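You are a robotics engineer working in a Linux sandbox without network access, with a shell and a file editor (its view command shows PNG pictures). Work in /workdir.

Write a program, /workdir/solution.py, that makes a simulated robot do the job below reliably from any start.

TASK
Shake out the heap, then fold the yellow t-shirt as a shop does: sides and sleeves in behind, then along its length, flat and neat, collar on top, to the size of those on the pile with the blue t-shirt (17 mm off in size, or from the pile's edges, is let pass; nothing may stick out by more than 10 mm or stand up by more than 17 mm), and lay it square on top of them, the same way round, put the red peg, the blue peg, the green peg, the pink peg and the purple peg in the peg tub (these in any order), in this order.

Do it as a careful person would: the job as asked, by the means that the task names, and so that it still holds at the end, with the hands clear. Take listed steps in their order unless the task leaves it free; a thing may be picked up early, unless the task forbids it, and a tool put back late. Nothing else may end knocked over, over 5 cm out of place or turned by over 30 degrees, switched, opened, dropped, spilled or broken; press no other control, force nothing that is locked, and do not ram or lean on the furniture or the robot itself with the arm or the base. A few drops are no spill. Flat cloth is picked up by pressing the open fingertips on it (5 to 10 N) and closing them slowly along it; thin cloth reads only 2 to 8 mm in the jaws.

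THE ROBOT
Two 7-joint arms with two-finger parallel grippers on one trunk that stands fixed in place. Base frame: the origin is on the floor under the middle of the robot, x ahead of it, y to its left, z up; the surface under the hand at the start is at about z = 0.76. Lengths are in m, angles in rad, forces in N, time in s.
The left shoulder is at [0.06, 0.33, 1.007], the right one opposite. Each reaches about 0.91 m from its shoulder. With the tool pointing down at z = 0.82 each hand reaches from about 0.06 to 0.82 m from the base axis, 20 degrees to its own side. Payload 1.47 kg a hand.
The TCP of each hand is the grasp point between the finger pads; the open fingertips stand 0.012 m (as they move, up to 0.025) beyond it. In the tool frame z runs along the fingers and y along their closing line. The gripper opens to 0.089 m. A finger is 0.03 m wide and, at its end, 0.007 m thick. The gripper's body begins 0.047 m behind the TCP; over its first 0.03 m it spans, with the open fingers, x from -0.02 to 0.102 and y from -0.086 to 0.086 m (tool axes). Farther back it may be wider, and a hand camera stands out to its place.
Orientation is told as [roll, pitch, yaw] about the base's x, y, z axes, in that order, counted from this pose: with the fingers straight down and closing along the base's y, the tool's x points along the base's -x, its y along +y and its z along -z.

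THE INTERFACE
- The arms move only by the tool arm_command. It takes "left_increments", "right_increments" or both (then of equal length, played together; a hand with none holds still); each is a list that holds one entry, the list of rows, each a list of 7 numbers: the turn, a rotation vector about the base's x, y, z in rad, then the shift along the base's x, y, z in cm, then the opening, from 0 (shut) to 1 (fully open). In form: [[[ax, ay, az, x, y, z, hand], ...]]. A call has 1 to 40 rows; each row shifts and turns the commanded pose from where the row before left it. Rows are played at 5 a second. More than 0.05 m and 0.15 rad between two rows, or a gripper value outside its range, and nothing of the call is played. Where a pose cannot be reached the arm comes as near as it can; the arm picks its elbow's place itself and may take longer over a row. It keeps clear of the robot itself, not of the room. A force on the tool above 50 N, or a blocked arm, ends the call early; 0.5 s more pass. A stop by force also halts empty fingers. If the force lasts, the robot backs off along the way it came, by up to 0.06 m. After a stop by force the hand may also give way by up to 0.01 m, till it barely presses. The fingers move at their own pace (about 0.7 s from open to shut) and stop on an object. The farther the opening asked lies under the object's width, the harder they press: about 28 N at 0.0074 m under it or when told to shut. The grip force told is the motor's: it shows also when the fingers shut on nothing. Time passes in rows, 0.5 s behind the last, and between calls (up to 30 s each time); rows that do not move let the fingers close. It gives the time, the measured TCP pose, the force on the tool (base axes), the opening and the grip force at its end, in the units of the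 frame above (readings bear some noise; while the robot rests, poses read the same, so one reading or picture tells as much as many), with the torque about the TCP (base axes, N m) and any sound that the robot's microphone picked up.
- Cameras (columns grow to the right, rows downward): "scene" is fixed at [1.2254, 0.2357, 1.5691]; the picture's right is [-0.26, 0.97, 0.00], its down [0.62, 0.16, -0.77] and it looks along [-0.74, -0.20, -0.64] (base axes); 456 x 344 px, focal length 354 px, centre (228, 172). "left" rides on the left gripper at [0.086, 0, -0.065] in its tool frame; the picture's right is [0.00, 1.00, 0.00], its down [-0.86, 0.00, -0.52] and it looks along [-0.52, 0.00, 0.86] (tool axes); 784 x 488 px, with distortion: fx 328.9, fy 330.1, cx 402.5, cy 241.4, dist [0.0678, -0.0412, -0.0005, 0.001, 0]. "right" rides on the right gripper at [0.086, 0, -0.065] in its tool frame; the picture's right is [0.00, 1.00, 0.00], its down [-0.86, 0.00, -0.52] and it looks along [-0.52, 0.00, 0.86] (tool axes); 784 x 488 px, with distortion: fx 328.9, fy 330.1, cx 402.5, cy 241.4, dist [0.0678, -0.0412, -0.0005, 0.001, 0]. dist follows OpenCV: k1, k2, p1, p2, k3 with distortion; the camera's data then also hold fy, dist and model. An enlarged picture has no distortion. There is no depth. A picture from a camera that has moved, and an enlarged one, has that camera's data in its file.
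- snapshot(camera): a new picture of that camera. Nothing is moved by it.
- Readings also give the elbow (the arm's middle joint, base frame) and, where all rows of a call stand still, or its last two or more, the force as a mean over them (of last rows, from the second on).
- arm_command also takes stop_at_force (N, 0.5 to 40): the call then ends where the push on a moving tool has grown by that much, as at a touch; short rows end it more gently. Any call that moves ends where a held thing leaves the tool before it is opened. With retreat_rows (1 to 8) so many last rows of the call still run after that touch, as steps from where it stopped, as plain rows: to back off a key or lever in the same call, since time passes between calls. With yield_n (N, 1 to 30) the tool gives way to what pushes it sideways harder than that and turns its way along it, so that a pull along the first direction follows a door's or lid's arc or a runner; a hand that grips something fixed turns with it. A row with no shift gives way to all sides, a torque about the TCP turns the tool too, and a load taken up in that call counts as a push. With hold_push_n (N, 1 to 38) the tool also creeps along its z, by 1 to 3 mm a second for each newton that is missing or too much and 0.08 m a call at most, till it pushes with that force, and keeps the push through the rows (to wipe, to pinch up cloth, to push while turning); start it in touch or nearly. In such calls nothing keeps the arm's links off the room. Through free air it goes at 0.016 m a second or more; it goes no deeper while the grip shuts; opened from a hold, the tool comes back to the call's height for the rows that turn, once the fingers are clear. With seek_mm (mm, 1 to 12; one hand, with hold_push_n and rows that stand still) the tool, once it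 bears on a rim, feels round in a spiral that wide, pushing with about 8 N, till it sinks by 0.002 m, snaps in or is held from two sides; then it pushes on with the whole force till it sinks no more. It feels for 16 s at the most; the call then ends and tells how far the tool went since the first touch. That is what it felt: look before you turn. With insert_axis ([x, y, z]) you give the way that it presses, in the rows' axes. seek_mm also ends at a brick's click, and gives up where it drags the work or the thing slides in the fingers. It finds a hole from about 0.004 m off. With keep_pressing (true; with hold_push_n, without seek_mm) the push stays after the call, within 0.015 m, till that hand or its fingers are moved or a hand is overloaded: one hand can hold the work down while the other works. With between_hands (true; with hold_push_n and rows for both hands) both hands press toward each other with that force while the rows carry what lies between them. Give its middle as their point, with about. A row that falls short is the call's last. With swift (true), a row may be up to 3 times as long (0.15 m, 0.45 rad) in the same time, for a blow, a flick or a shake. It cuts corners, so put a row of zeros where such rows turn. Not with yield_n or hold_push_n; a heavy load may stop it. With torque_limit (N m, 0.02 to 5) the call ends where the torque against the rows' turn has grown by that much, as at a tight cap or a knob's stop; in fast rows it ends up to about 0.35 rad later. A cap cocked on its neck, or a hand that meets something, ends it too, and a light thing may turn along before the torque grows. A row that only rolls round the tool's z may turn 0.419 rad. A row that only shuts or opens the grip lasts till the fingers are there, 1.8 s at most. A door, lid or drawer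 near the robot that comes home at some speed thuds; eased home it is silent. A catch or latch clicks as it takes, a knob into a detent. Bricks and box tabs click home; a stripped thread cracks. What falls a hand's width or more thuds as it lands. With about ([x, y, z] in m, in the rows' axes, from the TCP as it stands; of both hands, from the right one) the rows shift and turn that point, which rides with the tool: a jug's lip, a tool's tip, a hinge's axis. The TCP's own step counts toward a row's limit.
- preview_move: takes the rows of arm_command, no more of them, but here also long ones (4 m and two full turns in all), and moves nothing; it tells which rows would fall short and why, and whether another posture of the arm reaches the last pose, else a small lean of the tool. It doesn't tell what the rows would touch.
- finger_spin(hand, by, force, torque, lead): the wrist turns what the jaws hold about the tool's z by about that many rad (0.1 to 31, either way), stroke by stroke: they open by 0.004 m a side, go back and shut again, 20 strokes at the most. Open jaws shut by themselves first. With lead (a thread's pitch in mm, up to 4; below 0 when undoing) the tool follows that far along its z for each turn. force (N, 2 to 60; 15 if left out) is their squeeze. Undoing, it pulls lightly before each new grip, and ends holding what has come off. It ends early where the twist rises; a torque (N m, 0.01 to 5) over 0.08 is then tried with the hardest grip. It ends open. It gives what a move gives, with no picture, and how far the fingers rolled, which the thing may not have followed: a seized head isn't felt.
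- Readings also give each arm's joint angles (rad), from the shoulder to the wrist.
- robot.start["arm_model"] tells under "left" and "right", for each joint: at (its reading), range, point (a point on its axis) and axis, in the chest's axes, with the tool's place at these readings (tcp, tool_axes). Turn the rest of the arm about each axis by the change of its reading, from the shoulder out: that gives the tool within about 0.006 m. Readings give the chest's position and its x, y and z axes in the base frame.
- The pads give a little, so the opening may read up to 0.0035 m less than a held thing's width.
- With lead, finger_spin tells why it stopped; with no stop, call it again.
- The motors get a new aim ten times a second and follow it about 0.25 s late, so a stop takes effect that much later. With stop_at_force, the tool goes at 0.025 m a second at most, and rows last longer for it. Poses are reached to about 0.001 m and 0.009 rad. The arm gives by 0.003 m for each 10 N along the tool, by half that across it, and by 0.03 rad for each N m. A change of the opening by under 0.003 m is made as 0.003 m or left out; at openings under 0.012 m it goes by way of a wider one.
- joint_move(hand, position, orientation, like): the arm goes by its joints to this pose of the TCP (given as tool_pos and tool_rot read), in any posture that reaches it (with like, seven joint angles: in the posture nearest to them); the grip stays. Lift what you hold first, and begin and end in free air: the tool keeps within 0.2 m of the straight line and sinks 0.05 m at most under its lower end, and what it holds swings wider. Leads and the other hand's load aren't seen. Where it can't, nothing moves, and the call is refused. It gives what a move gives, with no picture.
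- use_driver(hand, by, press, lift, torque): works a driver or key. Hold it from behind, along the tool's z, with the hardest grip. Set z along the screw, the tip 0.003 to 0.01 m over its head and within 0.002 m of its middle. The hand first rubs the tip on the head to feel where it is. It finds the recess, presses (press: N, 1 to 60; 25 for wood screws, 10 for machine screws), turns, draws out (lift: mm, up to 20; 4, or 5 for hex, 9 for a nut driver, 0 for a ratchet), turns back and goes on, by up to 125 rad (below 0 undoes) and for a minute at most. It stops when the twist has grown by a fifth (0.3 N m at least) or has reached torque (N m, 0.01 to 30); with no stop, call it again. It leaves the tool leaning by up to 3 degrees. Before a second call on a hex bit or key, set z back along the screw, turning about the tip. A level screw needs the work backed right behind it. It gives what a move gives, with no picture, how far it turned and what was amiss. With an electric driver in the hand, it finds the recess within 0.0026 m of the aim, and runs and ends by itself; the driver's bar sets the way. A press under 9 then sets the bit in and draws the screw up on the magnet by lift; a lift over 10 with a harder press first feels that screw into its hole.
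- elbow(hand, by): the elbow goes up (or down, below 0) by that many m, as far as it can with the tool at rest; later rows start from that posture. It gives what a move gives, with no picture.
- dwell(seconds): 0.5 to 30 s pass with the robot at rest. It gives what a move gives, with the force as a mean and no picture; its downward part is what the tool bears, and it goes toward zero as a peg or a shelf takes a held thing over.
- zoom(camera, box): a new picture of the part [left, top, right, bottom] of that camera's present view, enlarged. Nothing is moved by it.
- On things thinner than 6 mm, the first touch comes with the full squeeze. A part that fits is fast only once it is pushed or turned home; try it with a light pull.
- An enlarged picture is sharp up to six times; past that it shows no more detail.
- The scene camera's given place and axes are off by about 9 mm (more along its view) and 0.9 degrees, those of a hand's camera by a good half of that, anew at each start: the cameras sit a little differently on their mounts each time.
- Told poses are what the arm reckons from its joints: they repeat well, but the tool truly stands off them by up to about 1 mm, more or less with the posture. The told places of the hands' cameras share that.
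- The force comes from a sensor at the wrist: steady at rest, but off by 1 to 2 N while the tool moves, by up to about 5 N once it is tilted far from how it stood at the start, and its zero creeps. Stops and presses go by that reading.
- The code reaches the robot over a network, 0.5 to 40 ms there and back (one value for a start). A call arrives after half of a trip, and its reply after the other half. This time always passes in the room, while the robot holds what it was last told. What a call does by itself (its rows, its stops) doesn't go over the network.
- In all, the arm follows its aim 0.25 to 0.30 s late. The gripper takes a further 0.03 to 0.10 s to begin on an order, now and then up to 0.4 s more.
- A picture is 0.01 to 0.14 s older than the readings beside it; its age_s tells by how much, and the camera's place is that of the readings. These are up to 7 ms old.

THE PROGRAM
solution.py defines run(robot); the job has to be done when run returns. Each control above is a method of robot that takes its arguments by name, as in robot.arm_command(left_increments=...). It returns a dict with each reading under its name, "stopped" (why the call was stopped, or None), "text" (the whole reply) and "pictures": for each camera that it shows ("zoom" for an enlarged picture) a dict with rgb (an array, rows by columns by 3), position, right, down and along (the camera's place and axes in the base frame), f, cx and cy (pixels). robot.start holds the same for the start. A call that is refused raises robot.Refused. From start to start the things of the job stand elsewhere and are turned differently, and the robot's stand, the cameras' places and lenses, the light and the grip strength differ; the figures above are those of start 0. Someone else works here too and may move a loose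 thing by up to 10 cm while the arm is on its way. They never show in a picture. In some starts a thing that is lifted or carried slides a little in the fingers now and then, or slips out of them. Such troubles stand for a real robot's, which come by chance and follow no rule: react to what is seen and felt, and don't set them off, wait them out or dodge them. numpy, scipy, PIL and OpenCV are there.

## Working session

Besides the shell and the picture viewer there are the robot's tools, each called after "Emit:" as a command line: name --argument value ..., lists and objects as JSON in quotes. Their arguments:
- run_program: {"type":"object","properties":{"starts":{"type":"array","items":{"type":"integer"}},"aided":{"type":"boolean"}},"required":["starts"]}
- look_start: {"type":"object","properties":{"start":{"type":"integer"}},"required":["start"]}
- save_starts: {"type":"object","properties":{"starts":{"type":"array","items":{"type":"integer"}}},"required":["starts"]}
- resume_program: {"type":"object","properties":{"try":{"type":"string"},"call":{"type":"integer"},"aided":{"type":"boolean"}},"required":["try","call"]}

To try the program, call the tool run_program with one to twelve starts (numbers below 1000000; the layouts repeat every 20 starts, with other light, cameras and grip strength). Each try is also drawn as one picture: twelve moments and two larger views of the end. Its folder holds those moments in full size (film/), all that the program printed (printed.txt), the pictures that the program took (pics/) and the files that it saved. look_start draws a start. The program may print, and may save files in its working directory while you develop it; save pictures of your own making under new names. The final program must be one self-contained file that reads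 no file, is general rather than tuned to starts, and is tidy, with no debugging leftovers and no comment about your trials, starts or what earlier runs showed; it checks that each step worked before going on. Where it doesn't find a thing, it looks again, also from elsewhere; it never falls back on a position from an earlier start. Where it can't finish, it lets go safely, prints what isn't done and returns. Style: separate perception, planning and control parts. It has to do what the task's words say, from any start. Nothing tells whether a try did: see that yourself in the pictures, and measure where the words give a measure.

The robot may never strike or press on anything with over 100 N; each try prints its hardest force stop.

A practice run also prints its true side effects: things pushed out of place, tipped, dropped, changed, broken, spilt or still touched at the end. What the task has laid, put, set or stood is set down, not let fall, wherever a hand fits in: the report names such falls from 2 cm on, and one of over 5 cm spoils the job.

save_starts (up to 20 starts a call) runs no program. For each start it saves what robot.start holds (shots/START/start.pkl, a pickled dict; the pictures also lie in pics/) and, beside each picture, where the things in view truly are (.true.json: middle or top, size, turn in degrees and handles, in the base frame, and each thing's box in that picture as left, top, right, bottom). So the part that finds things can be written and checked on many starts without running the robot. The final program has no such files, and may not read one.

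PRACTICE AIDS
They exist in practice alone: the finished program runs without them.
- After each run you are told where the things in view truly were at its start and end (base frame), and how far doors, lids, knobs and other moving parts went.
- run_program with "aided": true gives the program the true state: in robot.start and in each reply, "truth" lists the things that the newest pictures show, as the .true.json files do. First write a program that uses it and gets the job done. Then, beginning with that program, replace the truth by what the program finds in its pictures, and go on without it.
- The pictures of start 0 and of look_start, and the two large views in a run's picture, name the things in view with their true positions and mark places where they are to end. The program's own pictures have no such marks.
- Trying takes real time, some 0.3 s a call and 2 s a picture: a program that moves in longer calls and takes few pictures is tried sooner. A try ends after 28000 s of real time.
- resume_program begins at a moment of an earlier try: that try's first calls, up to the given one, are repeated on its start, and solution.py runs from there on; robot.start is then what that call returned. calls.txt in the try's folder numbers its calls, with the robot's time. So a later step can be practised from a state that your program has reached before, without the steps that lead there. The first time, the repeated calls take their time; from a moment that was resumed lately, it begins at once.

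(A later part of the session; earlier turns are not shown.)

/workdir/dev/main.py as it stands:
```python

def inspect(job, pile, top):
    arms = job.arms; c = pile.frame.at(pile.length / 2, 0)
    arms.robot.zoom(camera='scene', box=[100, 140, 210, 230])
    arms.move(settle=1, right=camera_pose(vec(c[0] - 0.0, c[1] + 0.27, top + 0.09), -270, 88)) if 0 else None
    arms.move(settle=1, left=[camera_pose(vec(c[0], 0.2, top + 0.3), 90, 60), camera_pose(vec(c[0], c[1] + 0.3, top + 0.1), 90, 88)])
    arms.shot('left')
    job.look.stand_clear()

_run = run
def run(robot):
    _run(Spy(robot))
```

View /tmp/a.png

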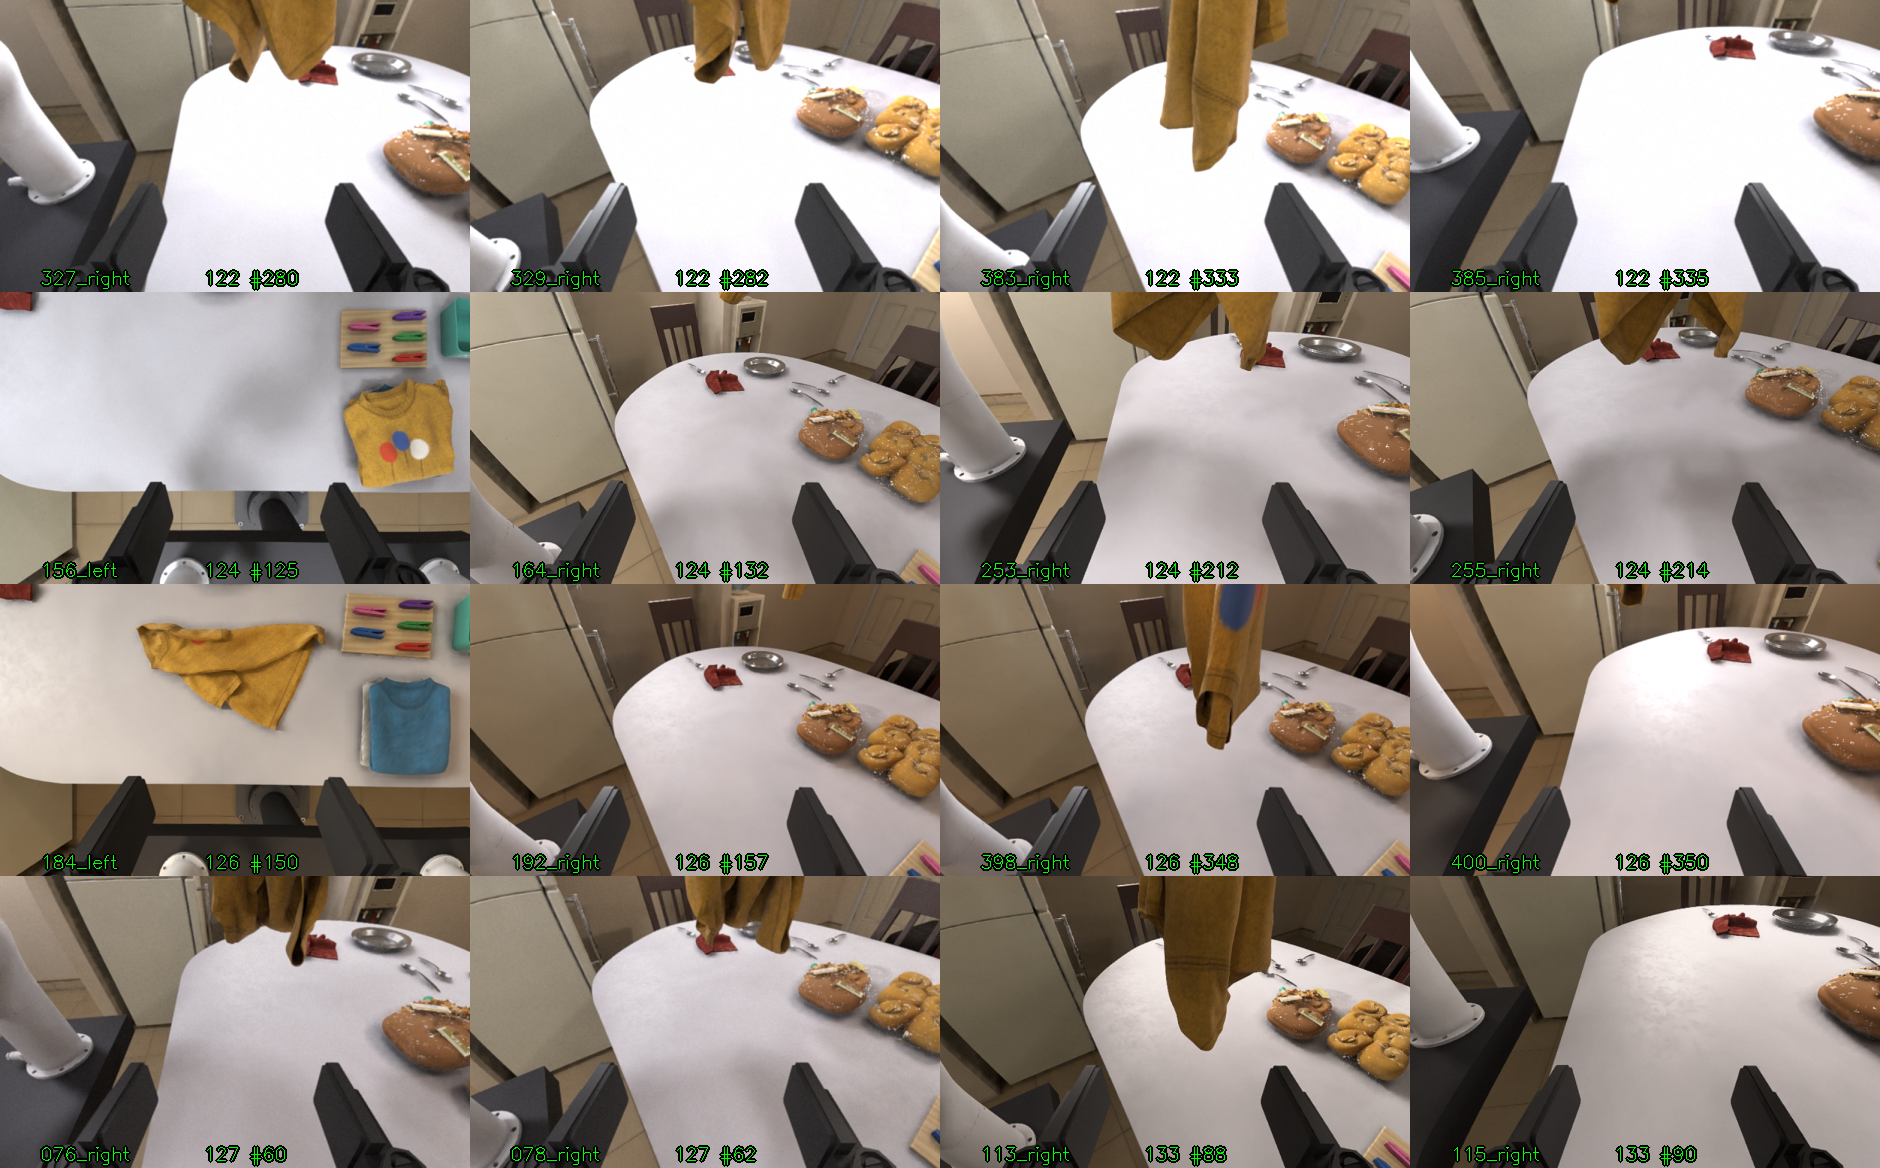

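```bash
cd /workdir; wc -l src/*.py dev/*.py; cat dev/build.sh; cat src/a_head.py src/b_see.py
```

```text
    64 src/a_head.py
   193 src/b_see.py
   182 src/c_shirt.py
    72 src/c_things.py
   154 src/d_plan.py
   132 src/e_plan.py
   162 src/f_move.py
    74 src/g_look.py
   255 src/h_job.py
    90 src/i_pegs.py
    16 src/z_run.py
    24 dev/harness.py
    15 dev/idx.py
    31 dev/kin.py
   181 dev/lib0.py
    59 dev/lib1.py
    12 dev/main.py
    72 dev/mock.py
    16 dev/show.py
    38 dev/states.py
    35 dev/t_collar.py
    31 dev/t_mock.py
    34 dev/util.py
     5 dev/vv.py
    24 dev/x1.py
    13 dev/x2.py
    18 dev/y1.py
    72 dev/y2.py
  2074 total
#!/bin/bash
# usage: build.sh [main.py]   (development build)
cd /workdir; cat src/[a-z]_*.py dev/harness.py "${@:-dev/main.py}" > solution.py; python3 -m py_compile solution.py && python3 -m pyflakes solution.py 2>/dev/null; wc -l solution.py
"""Shake out and fold the yellow t-shirt, lay it on the pile, then put the pegs in the tub."""
import itertools
from collections import namedtuple

import cv2
import numpy as np
from scipy import ndimage
from scipy.optimize import least_squares
from scipy.spatial.transform import Rotation

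TABLE_Z = 0.76
HANDS = ('left', 'right')
SIDE = {'left': 1, 'right': -1}
SHOULDER = {'left': np.array([0.06, 0.33, 1.007]), 'right': np.array([0.06, -0.33, 1.007])}
FULL_GAP = 0.089
CAMERA_MOUNT = np.array([0.086, 0.0, -0.065])
CAMERA_TILT = 31.0
TOOL_DOWN = np.diag([-1.0, 1.0, -1.0])

# The cut of the t-shirt.
NECK_HALF = 0.053
BODY_HALF = 0.157
BODY_LENGTH = 0.43

# The other things; hues are in degrees.
PILE_HUES = (188, 222)
TUB_HUES = (141, 180)
PEG_HUES = {'red': (353, 374), 'blue': (208, 236), 'green': (95, 138), 'pink': (318, 351), 'purple': (252, 300)}
TUB_HEIGHT = 0.05
PEG_LENGTH = 0.074


class Trouble(Exception):
    """A step did not go as planned."""


def vec(*values):
    return np.array(values, float)


def norm(v):
    return float(np.linalg.norm(v))


def unit(v):
    return np.asarray(v, float) / (norm(v) + 1e-12)


def heading(degrees):
    return vec(np.cos(np.radians(degrees)), np.sin(np.radians(degrees)))


def bearing(v):
    return float(np.degrees(np.arctan2(v[1], v[0])))


def normal(v):
    """The vector turned a quarter turn anticlockwise."""
    return vec(-v[1], v[0])


def nearest_angle(angle, reference, period=360.0):
    return reference + (angle - reference + period / 2) % period - period / 2


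# ---------------------------------------------------------------- perception: cameras


class Picture:
    """A camera's picture, with the correction of its mount and its white applied."""

    def __init__(self, data, mount=np.zeros(6), white=np.ones(3)):
        self.rgb = np.ascontiguousarray(data['rgb'], np.uint8)
        self.white = white
        axes = np.array([data['right'], data['down'], data['along']], float).T
        self.origin = np.array(data['position'], float) + axes @ mount[:3]
        self.axes = axes @ Rotation.from_rotvec(mount[3:]).as_matrix()
        self.lens = np.array([[data['f'], 0, data['cx'] - 0.5],
                              [0, data.get('fy', data['f']), data['cy'] - 0.5], [0, 0, 1]])
        self.dist = np.array(data.get('dist', np.zeros(5)), float)

    def project(self, points):
        local = (np.asarray(points, float) - self.origin) @ self.axes
        depth = np.maximum(local[..., 2], 1e-3)
        x, y = local[..., 0] / depth, local[..., 1] / depth
        r2 = x * x + y * y
        k1, k2, p1, p2, k3 = self.dist
        radial = 1 + r2 * (k1 + r2 * (k2 + r2 * k3))
        u = self.lens[0, 0] * (x * radial + 2 * p1 * x * y + p2 * (r2 + 2 * x * x)) + self.lens[0, 2]
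        v = self.lens[1, 1] * (y * radial + p1 * (r2 + 2 * y * y) + 2 * p2 * x * y) + self.lens[1, 2]
        return np.where((r2 < 2.3)[..., None], np.stack([u, v], -1), -1e4)

    def local_rays(self, pixels):
        flat = cv2.undistortPoints(np.asarray(pixels, float).reshape(-1, 1, 2), self.lens, self.dist)
        rays = np.c_[flat.reshape(-1, 2), np.ones(len(flat))]
        return rays / np.linalg.norm(rays, axis=1)[:, None]

    def sample(self, points):
        """White-balanced colours at a grid of points in the room; black outside the picture."""
        pixels = self.project(points).astype(np.float32)
        colours = cv2.remap(self.rgb, pixels[..., 0], pixels[..., 1], cv2.INTER_LINEAR)
        return (colours / self.white).astype(np.float32)


class TopView:
    """A picture redrawn on a level plane: rows run along x, columns along y."""

    def __init__(self, picture, low, high, z=TABLE_Z, step=0.001):
        self.low, self.step, self.z = np.asarray(low, float), step, z
        x, y = np.meshgrid(np.arange(low[0], high[0], step), np.arange(low[1], high[1], step), indexing='ij')
        self.points = np.dstack([x, y])
        self.colours = picture.sample(np.dstack([x, y, np.full_like(x, z)]))

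    def outline(self, mask):
        """The anticlockwise outer contour of a one-piece mask, in metres."""
        contours, _ = cv2.findContours(mask.astype(np.uint8), cv2.RETR_EXTERNAL, cv2.CHAIN_APPROX_NONE)
        points = self.low + self.step * max(contours, key=cv2.contourArea)[:, 0, ::-1]
        return points if cv2.contourArea(points.astype(np.float32), True) > 0 else points[::-1]

    def at(self, image, points):
        index = (np.asarray(points) - self.low) / self.step
        return ndimage.map_coordinates(image, np.moveaxis(index, -1, 0), order=1, mode='nearest')


def closest_approach(origin_a, rays_a, origin_b, rays_b):
    """Where pairs of unit rays come nearest: the midpoints and the signed gaps."""
    base = origin_b - origin_a
    cross = np.cross(rays_a, rays_b)
    square = np.maximum((cross ** 2).sum(-1), 1e-12)
    along_a = (np.cross(base, rays_b) * cross).sum(-1) / square
    along_b = (np.cross(base, rays_a) * cross).sum(-1) / square
    middle = (origin_a + rays_a * along_a[..., None] + origin_b + rays_b * along_b[..., None]) / 2
    return middle, (base * cross).sum(-1) / np.sqrt(square)


def calibrate_mount(shots):
    """The shift and turn of a hand camera on its mount that make its pictures of the table agree."""
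    pictures = [Picture(shot) for shot in shots]
    sift = cv2.SIFT_create(nfeatures=2500, contrastThreshold=0.015)
    features = [sift.detectAndCompute(cv2.cvtColor(p.rgb, cv2.COLOR_RGB2GRAY), None) for p in pictures]
    pairs = []
    for i, j in itertools.combinations(range(len(shots)), 2):
        if min(len(features[i][0]), len(features[j][0])) < 10:
            continue
        matches = [best for best, second in cv2.BFMatcher().knnMatch(features[i][1], features[j][1], k=2)
                   if best.distance < 0.75 * second.distance]
        if not matches:
            continue
        a, b = pictures[i], pictures[j]
        rays_a = a.local_rays([features[i][0][m.queryIdx].pt for m in matches])
        rays_b = b.local_rays([features[j][0][m.trainIdx].pt for m in matches])
        points, gaps = closest_approach(a.origin, rays_a @ a.axes.T, b.origin, rays_b @ b.axes.T)
        good = (np.abs(gaps) < 0.03) & (np.abs(points[:, 2] - TABLE_Z - 0.04) < 0.11)
        pairs.append((i, j, rays_a[good], rays_b[good]))

    def residuals(scaled):
        placed = [Picture(shot, scaled * spread) for shot in shots]
        gaps = [closest_approach(placed[i].origin, rays_a @ placed[i].axes.T,
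                                 placed[j].origin, rays_b @ placed[j].axes.T)[1]
                for i, j, rays_a, rays_b in pairs]
        return np.concatenate([np.concatenate(gaps) / tolerance, scaled])

    spread = vec(0.004, 0.004, 0.004, 0.007, 0.007, 0.007)
    scaled = np.zeros(6)
    if sum(len(pair[2]) for pair in pairs) >= 25:
        for tolerance in (0.004, 0.0015, 0.0007):
            scaled = least_squares(residuals, scaled, loss='cauchy').x
    return scaled * spread


def table_white(shot, centre):
    """The colour of the table, which is the commonest pale colour round a point of it."""
    colours = TopView(Picture(shot), centre - (0.15, 0.25), centre + (0.2, 0.25), step=0.004).colours.reshape(-1, 3)
    pale = colours[(colours.min(1) > 0.62 * colours.max(1)) & (colours.max(1) > 60)]
    bright = pale[pale[:, 1] >= np.percentile(pale[:, 1], 30)]
    return np.median(bright, 0)


# ---------------------------------------------------------------- perception: colours and shapes


def is_yellow(colours):
    red, green, blue = np.moveaxis(colours + 0.004, -1, 0)
    return (red > 0.16) & (blue < 0.72 * green) & (blue < 0.56 * red) & (green > 0.58 * red) & (green < 0.93 * red)


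def is_table(colours):
    return (colours.min(-1) > 0.82 * colours.max(-1)) & (colours[..., 1] > 0.45)


def has_hue(colours, hues, saturation=0.28):
    hue, vivid, value = np.moveaxis(cv2.cvtColor(colours, cv2.COLOR_RGB2HSV), -1, 0)
    return ((hue - hues[0]) % 360 <= hues[1] - hues[0]) & (vivid > saturation) & (value > 0.1)


def pieces(mask, least=1):
    """The connected pieces of a mask, largest first."""
    count, labels, stats, _ = cv2.connectedComponentsWithStats(mask.astype(np.uint8), connectivity=4)
    order = sorted(range(1, count), key=lambda i: -stats[i, cv2.CC_STAT_AREA])
    return [labels == i for i in order if stats[i, cv2.CC_STAT_AREA] >= least]


def opened(mask, size):
    kernel = cv2.getStructuringElement(cv2.MORPH_ELLIPSE, (size, size))
    return cv2.morphologyEx(mask.astype(np.uint8), cv2.MORPH_OPEN, kernel) > 0


def closed(mask, size):
    return ~opened(~mask, size)


class Shape:
    """One piece of a top view."""

    def __init__(self, view, mask):
        self.view = view
        self.mask = ndimage.binary_fill_holes(mask)
        self.outline = view.outline(self.mask)
        inside, outside = ndimage.distance_transform_edt(self.mask), ndimage.distance_transform_edt(~self.mask)
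        self.depth = view.step * (inside - outside)
        self.area = self.mask.sum() * view.step ** 2
        self.centre = view.points[self.mask].mean(0)

    def depth_at(self, points):
        """How far points lie inside the outline; below zero outside it."""
        return self.view.at(self.depth, points)

    def extreme(self, direction):
        return self.outline[np.argmax(self.outline @ direction)]

    def nearest(self, point):
        return self.outline[np.argmin(np.linalg.norm(self.outline - point, axis=1))]

    def within(self, tip, depth):
        """The point that far inside the shape from a point of its outline."""
        near = self.mask & (np.linalg.norm(self.view.points - tip, axis=-1) < 2 * depth)
        return tip + depth * unit(self.view.points[near].mean(0) - tip)


# ---------------------------------------------------------------- perception: the table


def find_table_edge(picture):
    """The x of the table's near edge in front of the left arm."""
    view = TopView(picture, (0.1, 0.0), (0.6, 0.45), step=0.002)
    found = pieces(opened(is_table(view.colours), 5), 5000)
    if not found:
        raise Trouble('the table is not in view')
    seen = found[0].any(0)
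    return float(np.median(view.points[found[0].argmax(0)[seen], 0, 0]))


def find_free_limit(picture, edge):
    """The least y at which the table is clear of the things that stand before the right arm."""
    view = TopView(picture, (edge + 0.04, -0.3), (edge + 0.44, 0.06), TABLE_Z + 0.01, step=0.002)
    things = pieces(opened(has_hue(view.colours, (0, 360), 0.24), 5), 500)
    return max([-0.07] + [view.points[thing][:, 1].max() for thing in things]) + 0.025
```

```bash
cd /workdir; cat src/c_shirt.py
```

```text
# ---------------------------------------------------------------- perception: the t-shirt

Collar = namedtuple('Collar', 'frame half_width neck_error shoulder_error')
Side = namedtuple('Side', 'sign tip frame clean error')
Panel = namedtuple('Panel', 'frame length width waver')


class Frame:
    """Coordinates on the shirt: s down from the middle between the neck points, t across."""

    def __init__(self, origin, down):
        self.origin, self.down, self.across = np.asarray(origin, float), unit(down), normal(unit(down))

    def at(self, s, t):
        return self.origin + np.multiply.outer(s, self.down) + np.multiply.outer(t, self.across)

    def of(self, points):
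        offset = np.asarray(points) - self.origin
        return offset @ self.down, offset @ self.across


def rms(misfits):
    return float(np.sqrt(np.mean(np.minimum(np.abs(misfits), 0.012) ** 2)))


def find_cloth(picture, edge, z=TABLE_Z + 0.004):
    view = TopView(picture, (edge - 0.03, -0.45), (edge + 0.495, 0.78), z)
    found = pieces(opened(is_yellow(view.colours), 3), 4000)
    if not found:
        raise Trouble('the yellow t-shirt is not in view')
    vivid = view.colours[..., 2] < 0.42 * view.colours[..., 0]
    return Shape(view, max(found, key=lambda piece: (piece & vivid).sum()))


def hanging_view(picture, top, across, half_width, drop):
    """The points and colours of an upright plane that hangs from a point."""
    heights, offsets = np.meshgrid(np.arange(top[2] - drop, top[2] - 0.02, 0.0015),
                                   np.arange(-half_width, half_width, 0.0015), indexing='ij')
    points = np.dstack([top[:2] + offsets[..., None] * across, heights])
    return points, picture.sample(points)


def find_low_end(picture, holder):
    """The ray from the camera to the lowest end of the cloth that hangs from a point."""
    points, colours = hanging_view(picture, holder, normal(unit(holder[:2] - picture.origin[:2])), 0.14, 0.62)
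    heights = points[..., 2]
    found = pieces(opened(is_yellow(colours) & (colours[..., 2] < 0.45 * colours[..., 0]), 3), 150)
    if not found:
        raise Trouble('the hanging t-shirt is not in view')
    cloth = max(found[:3], key=lambda piece: (heights[piece] - heights.min()).sum())
    lowest = heights[cloth].min()
    end = points[cloth & (heights < lowest + 0.025)].mean(0)
    end[2] = lowest
    return unit(end - picture.origin)


def printed_area(colours, cloth):
    """How many pixels of a filled mask of the cloth show the print that is on its front."""
    marks = opened(cloth & ~is_yellow(colours) & (colours.max(-1) > 0.3), 5)
    return int(marks.sum())


def hangs_facing(picture, top, across):
    """Whether the shirt that hangs from a line shows its front to a camera."""
    _, colours = hanging_view(picture, top, across, 0.25, 0.3)
    found = pieces(opened(is_yellow(colours), 3), 2000)
    return bool(found) and printed_area(colours, ndimage.binary_fill_holes(found[0])) > 60


def lies_face_up(cloth, frame):
    s, t = frame.of(cloth.view.points)
    return printed_area(cloth.view.colours, cloth.mask & (np.abs(s - 0.15) < 0.08) & (np.abs(t) < 0.09)) > 500


def find_collar(cloth):
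    """The stretch of the outline that best fits a neckline with a shoulder beside it.

    The errors are in metres; those of the shoulders are keyed by the sign of t.
    """
    share = np.linspace(-1, 1, 13)
    beyond = vec(0.006, 0.015, 0.03, 0.045, 0.06, 0.075, 0.09)
    fall = np.interp(beyond, (0, 0.015, 0.082, 0.132), (0, 0.012, 0.046, 0.075))
    probes = vec(-0.004, 0.004)[:, None]

    def misfit(frame, half):
        def along(s, t):
            return (cloth.depth_at(frame.at(s + probes, t + 0 * probes)) - 0.85 * probes).ravel()
        return (along(0.015 * (1 - share ** 2), half * share),
                {side: along(fall, side * (half + beyond)) for side in (1, -1)})

    def cost(frame, half):
        neck, shoulders = misfit(frame, half)
        better, worse = sorted(rms(values) for values in shoulders.values())
        return 1.5 * rms(neck) + better + 0.15 * worse

    def frame_of(x):
        return Frame(x[:2], heading(np.degrees(x[2])))

    guesses = []
    outline = cloth.outline[::2]
    for i, first in enumerate(outline):
        ahead = np.roll(outline, -i, 0)[:110]
        last = ahead[np.argmax(np.linalg.norm(ahead - first, axis=1) >= 2 * NECK_HALF - 0.003)]
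        if norm(last - first) > 0:
            x = vec(*(first + last) / 2, np.radians(bearing(normal(last - first))), NECK_HALF - 0.0015)
            guesses.append((cost(frame_of(x), x[3]), x))
    fits = []
    for _, x in sorted(guesses, key=lambda guess: guess[0])[:8]:
        def residuals(x):
            neck, shoulders = misfit(frame_of(x), x[3])
            return np.r_[1.5 * neck, shoulders[1], shoulders[-1], 0.7 * (x[3] - NECK_HALF)]
        x = least_squares(residuals, x, loss='cauchy', f_scale=0.002, x_scale=(0.01, 0.01, 0.1, 0.01), max_nfev=15).x
        fits.append((cost(frame_of(x), x[3]), x))
    x = min(fits, key=lambda fit: fit[0])[1]
    neck, shoulders = misfit(frame_of(x), x[3])
    return Collar(frame_of(x), x[3], rms(neck), {side: rms(values) for side, values in shoulders.items()})


def find_side(cloth, collar, side):
    """One side of the shirt from the shoulder to the hem corner, or None where either is not seen.

    Its frame is fitted to the hem corner; it is clean when that corner and the sleeve lie spread out.
    """
    neck = collar.frame.at(0, side * collar.half_width)
    tip = cloth.extreme(collar.frame.down + 0.8 * side * collar.frame.across)
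    astray = norm(tip - collar.frame.at(BODY_LENGTH, side * BODY_HALF))
    if collar.shoulder_error[side] > 0.0033 or abs(norm(tip - neck) - 0.44) > 0.045 or astray > 0.14:
        return None
    cut = np.vstack([np.linspace((-0.15, 0), (-0.015, 0), 8), np.linspace((0, -0.015), (0, -0.09), 6)]) * (1, side)
    angle = bearing(tip - neck) - side * bearing((BODY_LENGTH, BODY_HALF - NECK_HALF))
    fit = least_squares(lambda x: cloth.depth_at(Frame(x[:2], heading(x[2])).at(*cut.T)), vec(*tip, angle),
                        loss='soft_l1', f_scale=0.003, x_scale=(0.01, 0.01, 5), max_nfev=25)
    corner = Frame(fit.x[:2], heading(fit.x[2]))
    sleeve = collar.frame.at(vec(0.10, 0.13, 0.15), side * vec(0.17, 0.205, 0.18))
    clean = (rms(fit.fun) < 0.0025 and corner.down @ collar.frame.down > 0.88
             and abs(norm(corner.origin - neck) - 0.445) < 0.03 and cloth.depth_at(sleeve).min() > 0)
    return Side(side, tip, Frame(corner.at(-BODY_LENGTH, -side * BODY_HALF), corner.down), clean, rms(fit.fun))


def fit_edge(shape, frame, side, first, last):
    """The line t(s) of the outline on one side between two values of s, and its worst departure from that."""
    s, t = frame.of(shape.outline)
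    chosen = (s > first) & (s < last) & (side * t > 0.03)
    if chosen.sum() < 20:
        raise Trouble('an edge of the t-shirt is not in view')
    line = np.polyfit(s[chosen], t[chosen], 1)
    return line, float(np.abs(t[chosen] - np.polyval(line, s[chosen])).max())


def fit_panel(shape, down):
    """The place and size of a shirt with its sides folded in, from a rough idea of its direction."""
    frame = Frame(shape.centre, down)
    for _ in range(3):
        s = frame.of(shape.outline)[0]
        edges = [fit_edge(shape, frame, side, s.min() + 0.055, s.max() - 0.025) for side in (1, -1)]
        slope, offset = (edges[0][0] + edges[1][0]) / 2
        frame = Frame(frame.at(0, offset), frame.down + slope * frame.across)
    s, t = frame.of(shape.outline)
    return Panel(Frame(frame.at(s.min(), 0), frame.down), np.ptp(s) + shape.view.step,
                 np.ptp(t) + shape.view.step, max(edge[1] for edge in edges))


def find_stitched_edges(cloth):
    """The straight stretches of the outline that are hem or cuff, longest first, each as its two ends."""
    corners = cv2.approxPolyDP((cloth.outline * 1000).astype(np.float32), 9, True)[:, 0] / 1000
    shade = cloth.view.colours[..., :2].sum(-1)
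    inset = np.round(cloth.depth * 1000)
    edges = []
    for first, last in zip(corners, np.roll(corners, -1, 0)):
        length = norm(last - first)
        s, t = Frame(first, last - first).of(cloth.view.points)
        band = (s > 0.015) & (s < length - 0.015) & (np.abs(t) < 0.035)
        rings = [shade[band & (inset == depth)] for depth in range(8, 22)]
        if length < 0.07 or min(len(ring) for ring in rings) < 10:
            continue
        profile = np.array([np.median(ring) for ring in rings])
        dips = np.minimum(profile[:-8], profile[8:]) - profile[4:-4]
        if dips.max() > 0.05 * np.median(profile):
            edges.append((first, last))
    return sorted(edges, key=lambda edge: -norm(edge[1] - edge[0]))
```

```bash
cd /workdir; cat src/d_plan.py src/e_plan.py
```

```text
# ---------------------------------------------------------------- planning: poses
# A pose is a vector: TCP (3), lean as a rotation vector (3), unwrapped yaw (1), finger gap (1).

Pinch = namedtuple('Pinch', 'pose shift')


def azimuth(hand, position):
    return bearing(np.asarray(position)[:2] - SHOULDER[hand][:2])


def free_yaw(hand, position):
    """The yaw in the middle of the wrist's range: the camera faces away from the shoulder."""
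    return azimuth(hand, position) + 180 * SIDE[hand]


def make_pose(position, yaw, gap, tilt=0.0, toward=0.0):
    """The fingers lean by tilt from straight down toward a bearing."""
    return np.r_[position, np.radians(tilt) * heading(toward - 90), 0.0, np.radians(yaw), gap]


def tool_axes(pose):
    return (Rotation.from_rotvec(pose[3:6]) * Rotation.from_euler('z', pose[6])).as_matrix() @ TOOL_DOWN


def altered(pose, shift=(0, 0, 0), gap=None):
    return np.r_[pose[:3] + shift, pose[3:7], pose[7] if gap is None else gap]


def finger_length(gap):
    """How far the fingertips stand beyond the TCP."""
    return 0.025 - 0.013 * (gap / FULL_GAP) ** 2


def stretch(hand, pose):
    """The distance from the shoulder to the wrist; the arm is straight at 0.649."""
    along = tool_axes(pose)[:, 2]
    flange = pose[:3] - 0.247 * along - SHOULDER[hand]
    return norm(flange - 0.076 * unit(flange - (flange @ along) * along))


def reaching(hand, position, yaw, gap, toward=None, limit=0.615, tilts=range(0, 86)):
    """The most upright pose at a position that the arm reaches with ease."""
    toward = azimuth(hand, position) if toward is None else toward
    poses = []
    for tilt in tilts:
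        poses.append(make_pose(position, yaw, gap, tilt, toward))
        if stretch(hand, poses[-1]) <= limit:
            return poses[-1]
    return min(poses, key=lambda pose: stretch(hand, pose))


def camera_pose(camera, yaw, tilt=CAMERA_TILT, gap=FULL_GAP):
    """The pose that puts the hand's camera at a point; with the default tilt it looks straight down."""
    pose = make_pose(camera, yaw, gap, tilt, yaw + 180)
    return altered(pose, -tool_axes(pose) @ CAMERA_MOUNT)


def plan_pinch(hand, centre, yaw, gap, z=TABLE_Z, anchor=(0, 0), least_tilt=0):
    """The pose with both fingertips on a surface about a point.

    With an anchor, the finger that lies in that direction stays put and the other does all the travel.
    Leaning fingers touch with a corner, which is brought nearer to the point.
    """
    options = itertools.product((0, 15, -15, 30, -30, 45, -45), range(least_tilt, 36))
    for skew, tilt in sorted(options, key=lambda option: 0.4 * abs(option[0]) + option[1]):
        toward = nearest_angle(yaw + skew, azimuth(hand, centre), 180)
        pose = make_pose(vec(*centre, z + 0.013 * np.sin(np.radians(tilt))), yaw + skew, gap, tilt, toward)
        pose[:3] -= tool_axes(pose)[:, 2] * finger_length(gap)
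        pose[:2] += 0.008 * min(1, tilt / 10) * heading(toward)
        if stretch(hand, altered(pose, (0, 0, 0.02))) <= 0.635:
            return Pinch(pose, vec(*anchor, 0) * (gap - 0.004) / 2)
    raise Trouble(f'the {hand} hand cannot reach the cloth')


class LineHold:
    """Both hands hold the ends of a line on the cloth, the fingers closing across it.

    The line's angle is the bearing from the right hand to the left one.
    """

    def __init__(self, ends, final_centre, final_angle):
        self.set_ends(ends)
        places = [(self.centre, self.angle), (final_centre, final_angle)]

        def inward(hand, twist):
            return (twist % 360 == 0) == (hand == 'left')

        def cost(twists):
            strain = max(abs(angle + twist - free_yaw(hand, self.tip(hand, centre, angle)))
                         for hand, twist in zip(HANDS, twists) for centre, angle in places)
            return strain + 500 * (self.span < 0.25 and all(map(inward, HANDS, twists)))

        self.twist = dict(zip(HANDS, min(itertools.product(range(-540, 541, 180), repeat=2), key=cost)))
        room = np.degrees(max(0.0, 0.17 - self.span) / 0.09)
        self.lean = {hand: int(room) * inward(hand, self.twist[hand]) for hand in HANDS}

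    def set_ends(self, ends):
        self.ends = ends
        self.centre = (ends['left'] + ends['right']) / 2
        self.span = norm(ends['left'] - ends['right'])
        self.angle = nearest_angle(bearing(ends['left'] - ends['right']), 90)

    def tip(self, hand, centre, angle):
        return centre + SIDE[hand] * self.span / 2 * heading(angle)

    def pinches(self, gap, z=TABLE_Z, anchor=(0, 0)):
        return {hand: plan_pinch(hand, self.ends[hand], self.angle + self.twist[hand], gap, z, anchor, self.lean[hand])
                for hand in HANDS}

    def pose(self, hand, centre, angle, z):
        """One hand's pose with its fingertips on the line, leaning as little as reach and room allow."""
        tip = vec(*self.tip(hand, centre, angle), z)
        room = make_pose(tip, 0, 0, self.lean[hand], angle + 90 + 90 * SIDE[hand])
        for tilt in range(0, 76):
            pose = make_pose(tip, angle + self.twist[hand], 0, tilt, azimuth(hand, tip))
            pose[3:6] += room[3:6]
            pose[:3] -= tool_axes(pose)[:, 2] * finger_length(0)
            if stretch(hand, pose) <= 0.625:
                break
        return pose

    def path(self, stations):
        """Waypoints for both hands through stations of (centre, angle, fingertip height)."""
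        fine = [vec(*stations[0][0], *stations[0][1:])]
        for centre, angle, z in stations[1:]:
            first, last = fine[-1], vec(*centre, angle, z)
            count = int(max(abs(last[2] - first[2]) / 15, norm((last - first)[[0, 1, 3]]) / 0.12)) + 1
            fine += [first + (last - first) * (i + 1) / count for i in range(count)]
        return {hand: [self.pose(hand, s[:2], s[2], s[3]) for s in fine] for hand in HANDS}


def interpolate(starts, waypoints, step, turn):
    """Rows of poses that take each hand through its waypoints, the hands keeping time."""
    rows = {hand: [] for hand in waypoints}
    current = {hand: starts[hand] for hand in waypoints}
    for targets in zip(*waypoints.values()):
        changes = {hand: target - current[hand] for hand, target in zip(waypoints, targets)}
        count = max(max(norm(c[:3]) / step, (norm(c[3:6]) + abs(c[6])) / turn) for c in changes.values())
        count = max(1, int(np.ceil(count - 1e-6)))
        for hand, change in changes.items():
            rows[hand] += [altered(current[hand] + change * (i + 1) / count, gap=current[hand][7] + change[7])
                           for i in range(count)]
            current[hand] = rows[hand][-1]
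    return rows


def hover(hand, pose, height):
    """A pose above another, drawn toward the shoulder if the arm would be overstretched."""
    above = altered(pose, (0, 0, height))
    while stretch(hand, above) > 0.635:
        above[:2] -= 0.003 * heading(azimuth(hand, above))
    return above



# ---------------------------------------------------------------- planning: the t-shirt

Lay = namedtuple('Lay', 'end angle way')


def awkwardness(ends):
    """How hard it is for the hands to take two points: too far to reach, or one hand under the other arm."""
    cost = 0.0
    for hand, other in (HANDS, HANDS[::-1]):
        arm = ends[other] - SHOULDER[other][:2]
        offset = ends[hand] - SHOULDER[other][:2]
        clearance = norm(offset - arm * np.clip(offset @ arm / (arm @ arm), 0, 1))
        reach = norm(ends[hand] - SHOULDER[hand][:2])
        cost += max(0.0, 0.22 - clearance) + max(0.0, reach - 0.72) * 0.6 + max(0.0, reach - 0.8) * 3
    return cost + max(0.0, ends['right'][1] - ends['left'][1]) * 0.5


def share_out(first, second):
    """Gives two points to the two hands."""
    return min(({'left': first, 'right': second}, {'left': second, 'right': first}), key=awkwardness)


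def collar_side(ends, collar):
    """1 if the left hand has the end that is nearer to the collar, else -1."""
    return SIDE[min(HANDS, key=lambda hand: norm(ends[hand] - collar.frame.origin))]


def plan_lay(edge, limit, collar_at, forward, width, angle=90):
    """Where to end trailing the shirt sideways, so that it lies as near as the free part of the table lets it.

    The shirt trails behind the hands by its width, which go away from the robot if forward is 1.
    """
    way = forward * heading(angle - 90)
    body = [(0.228, 0.0), (0.228, width - 0.18), (0.1, width), (-0.205, width - 0.085), (-0.205, 0.0)]
    offsets = np.array([collar_at * along * heading(angle) - behind * way for along, behind in body])
    x = max(0.01 - offsets[:, 0].min(), 0.07 + 0.18 * abs(heading(angle)[0]))
    return Lay(vec(edge + x, limit - offsets[:, 1].min()), angle, way)


def plan_hem_hold(cloth):
    """The two ends of the hem, if enough of it is in view."""
    for first, last in find_stitched_edges(cloth):
        along = unit(last - first)
        if 0.2 < norm(last - first) < 0.345:
            ends = share_out(*(cloth.nearest(point) + 0.022 * normal(along)
                               for point in (first + 0.022 * along, last - 0.022 * along)))
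            if awkwardness(ends) < 0.16:
                return ends
    return None


def plan_side_hold(cloth, collar, sides):
    """A shoulder and the hem corner below it."""
    options = [share_out(collar.frame.at(0.05, side.sign * 0.1), cloth.within(side.tip, 0.028)) for side in sides]
    return min((ends for ends in options if awkwardness(ends) < 0.16), key=awkwardness, default=None)


def plan_first_fold(collar, sides, width):
    """The ends of the line along which a side that lies spread out is folded in, and the way to that side."""
    options = [(share_out(collar.frame.at(0.048, side.sign * (width / 2 - 0.002)),
                          side.frame.at(BODY_LENGTH - 0.022, side.sign * (width / 2 - 0.004))),
                side.sign * side.frame.across) for side in sides if side.clean]
    return min(options, key=lambda option: awkwardness(option[0]), default=None)


def plan_second_fold(cloth, collar, sides, width):
    """The same for the other side, measured from the first fold; None unless that fold is straight and in place."""
    for side in sides:
        hem = side.frame.at(BODY_LENGTH, 0)
        frame = Frame(collar.frame.origin, hem - collar.frame.origin)
        length = norm(hem - frame.origin)
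        line, waver = fit_edge(cloth, frame, -side.sign, 0.06, length - 0.015)
        folds = -side.sign * np.polyval(line, (0.048, length - 0.022))
        note('   half', side.clean, side.error, 'length', length, 'folds', folds, 'waver', waver)
        if side.clean and waver < 0.008 and abs(folds[0] - width / 2) < 0.014 and abs(folds[1] - width / 2) < 0.022:
            return (share_out(frame.at(0.048, side.sign * (width - 0.002 - folds[0])),
                              frame.at(length - 0.022, side.sign * (width - 0.003 - folds[1]))),
                    side.sign * frame.across)
    return None


def plan_length_fold(cloth, collar, pile):
    """The ends of the line across the folded strip; None unless the strip is straight and as wide as the pile."""
    strip = fit_panel(cloth, cloth.centre - collar.frame.origin)
    note('   strip', strip.length, strip.width, strip.waver, strip.frame.of(collar.frame.origin))
    if (abs(strip.width - pile.width) > 0.014 or strip.waver > 0.008 or abs(strip.length - BODY_LENGTH) > 0.03
            or abs(strip.frame.of(collar.frame.origin)[1]) > 0.013):
        return None
    s = pile.length
    edges = {hand: np.polyval(fit_edge(cloth, strip.frame, -SIDE[hand], s - 0.04, s + 0.04)[0], s) for hand in HANDS}
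    return {hand: strip.frame.at(s, edges[hand] + 0.017 * SIDE[hand]) for hand in HANDS}


def plan_pick_up(cloth, turn):
    """A point of the outline to lift the shirt by: the end of a cuff or hem, or else a tip that stands out."""
    def handy(point):
        return norm(point - SHOULDER['left'][:2]) < 0.76

    edges = find_stitched_edges(cloth) if cloth.area > 0.04 and turn % 3 < 2 else []
    ends = [point for edge in edges for point in edge if handy(point)]
    if ends:
        return min(ends, key=lambda point: point[0])
    tips = [cloth.extreme(heading(angle)) for angle in range(0, 360, 20)]
    tips = sorted([tip for tip in tips if handy(tip)] or tips, key=lambda tip: -norm(tip - cloth.centre))
    apart = [tip for tip in tips if norm(tip - tips[0]) > 0.1]
    return apart[0] if turn % 2 and apart else tips[0]


def misfit_on_pile(cloth, pile):
    """By how much the shirt's outline passes each edge of the pile: collar, fold and the two sides."""
    s, t = pile.frame.of(cloth.outline)
    return vec(-s.min(), s.max() - pile.length, t.max() - pile.width / 2, -t.min() - pile.width / 2)


# ---------------------------------------------------------------- planning: the pegs


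def peg_pose(centre, angle, z, gap):
    """The right hand's pose with its fingertips at a height, closing across a peg."""
    return reaching('right', vec(*centre, z + finger_length(gap)), nearest_angle(angle, -115, 180), gap, limit=0.63)


def is_in_tub(tub, point):
    return np.abs(Frame(tub.centre, heading(tub.angle)).of(point)).max() < tub.width / 2


def place_in_tub(tub, count):
    """Where the next peg goes, and which way it lies: three side by side, the others on top."""
    angle = nearest_angle(tub.angle, 90, 90)
    return tub.centre + (-0.025, 0.025, 0.0, -0.012, 0.012)[count % 5] * heading(angle - 90), angle
```

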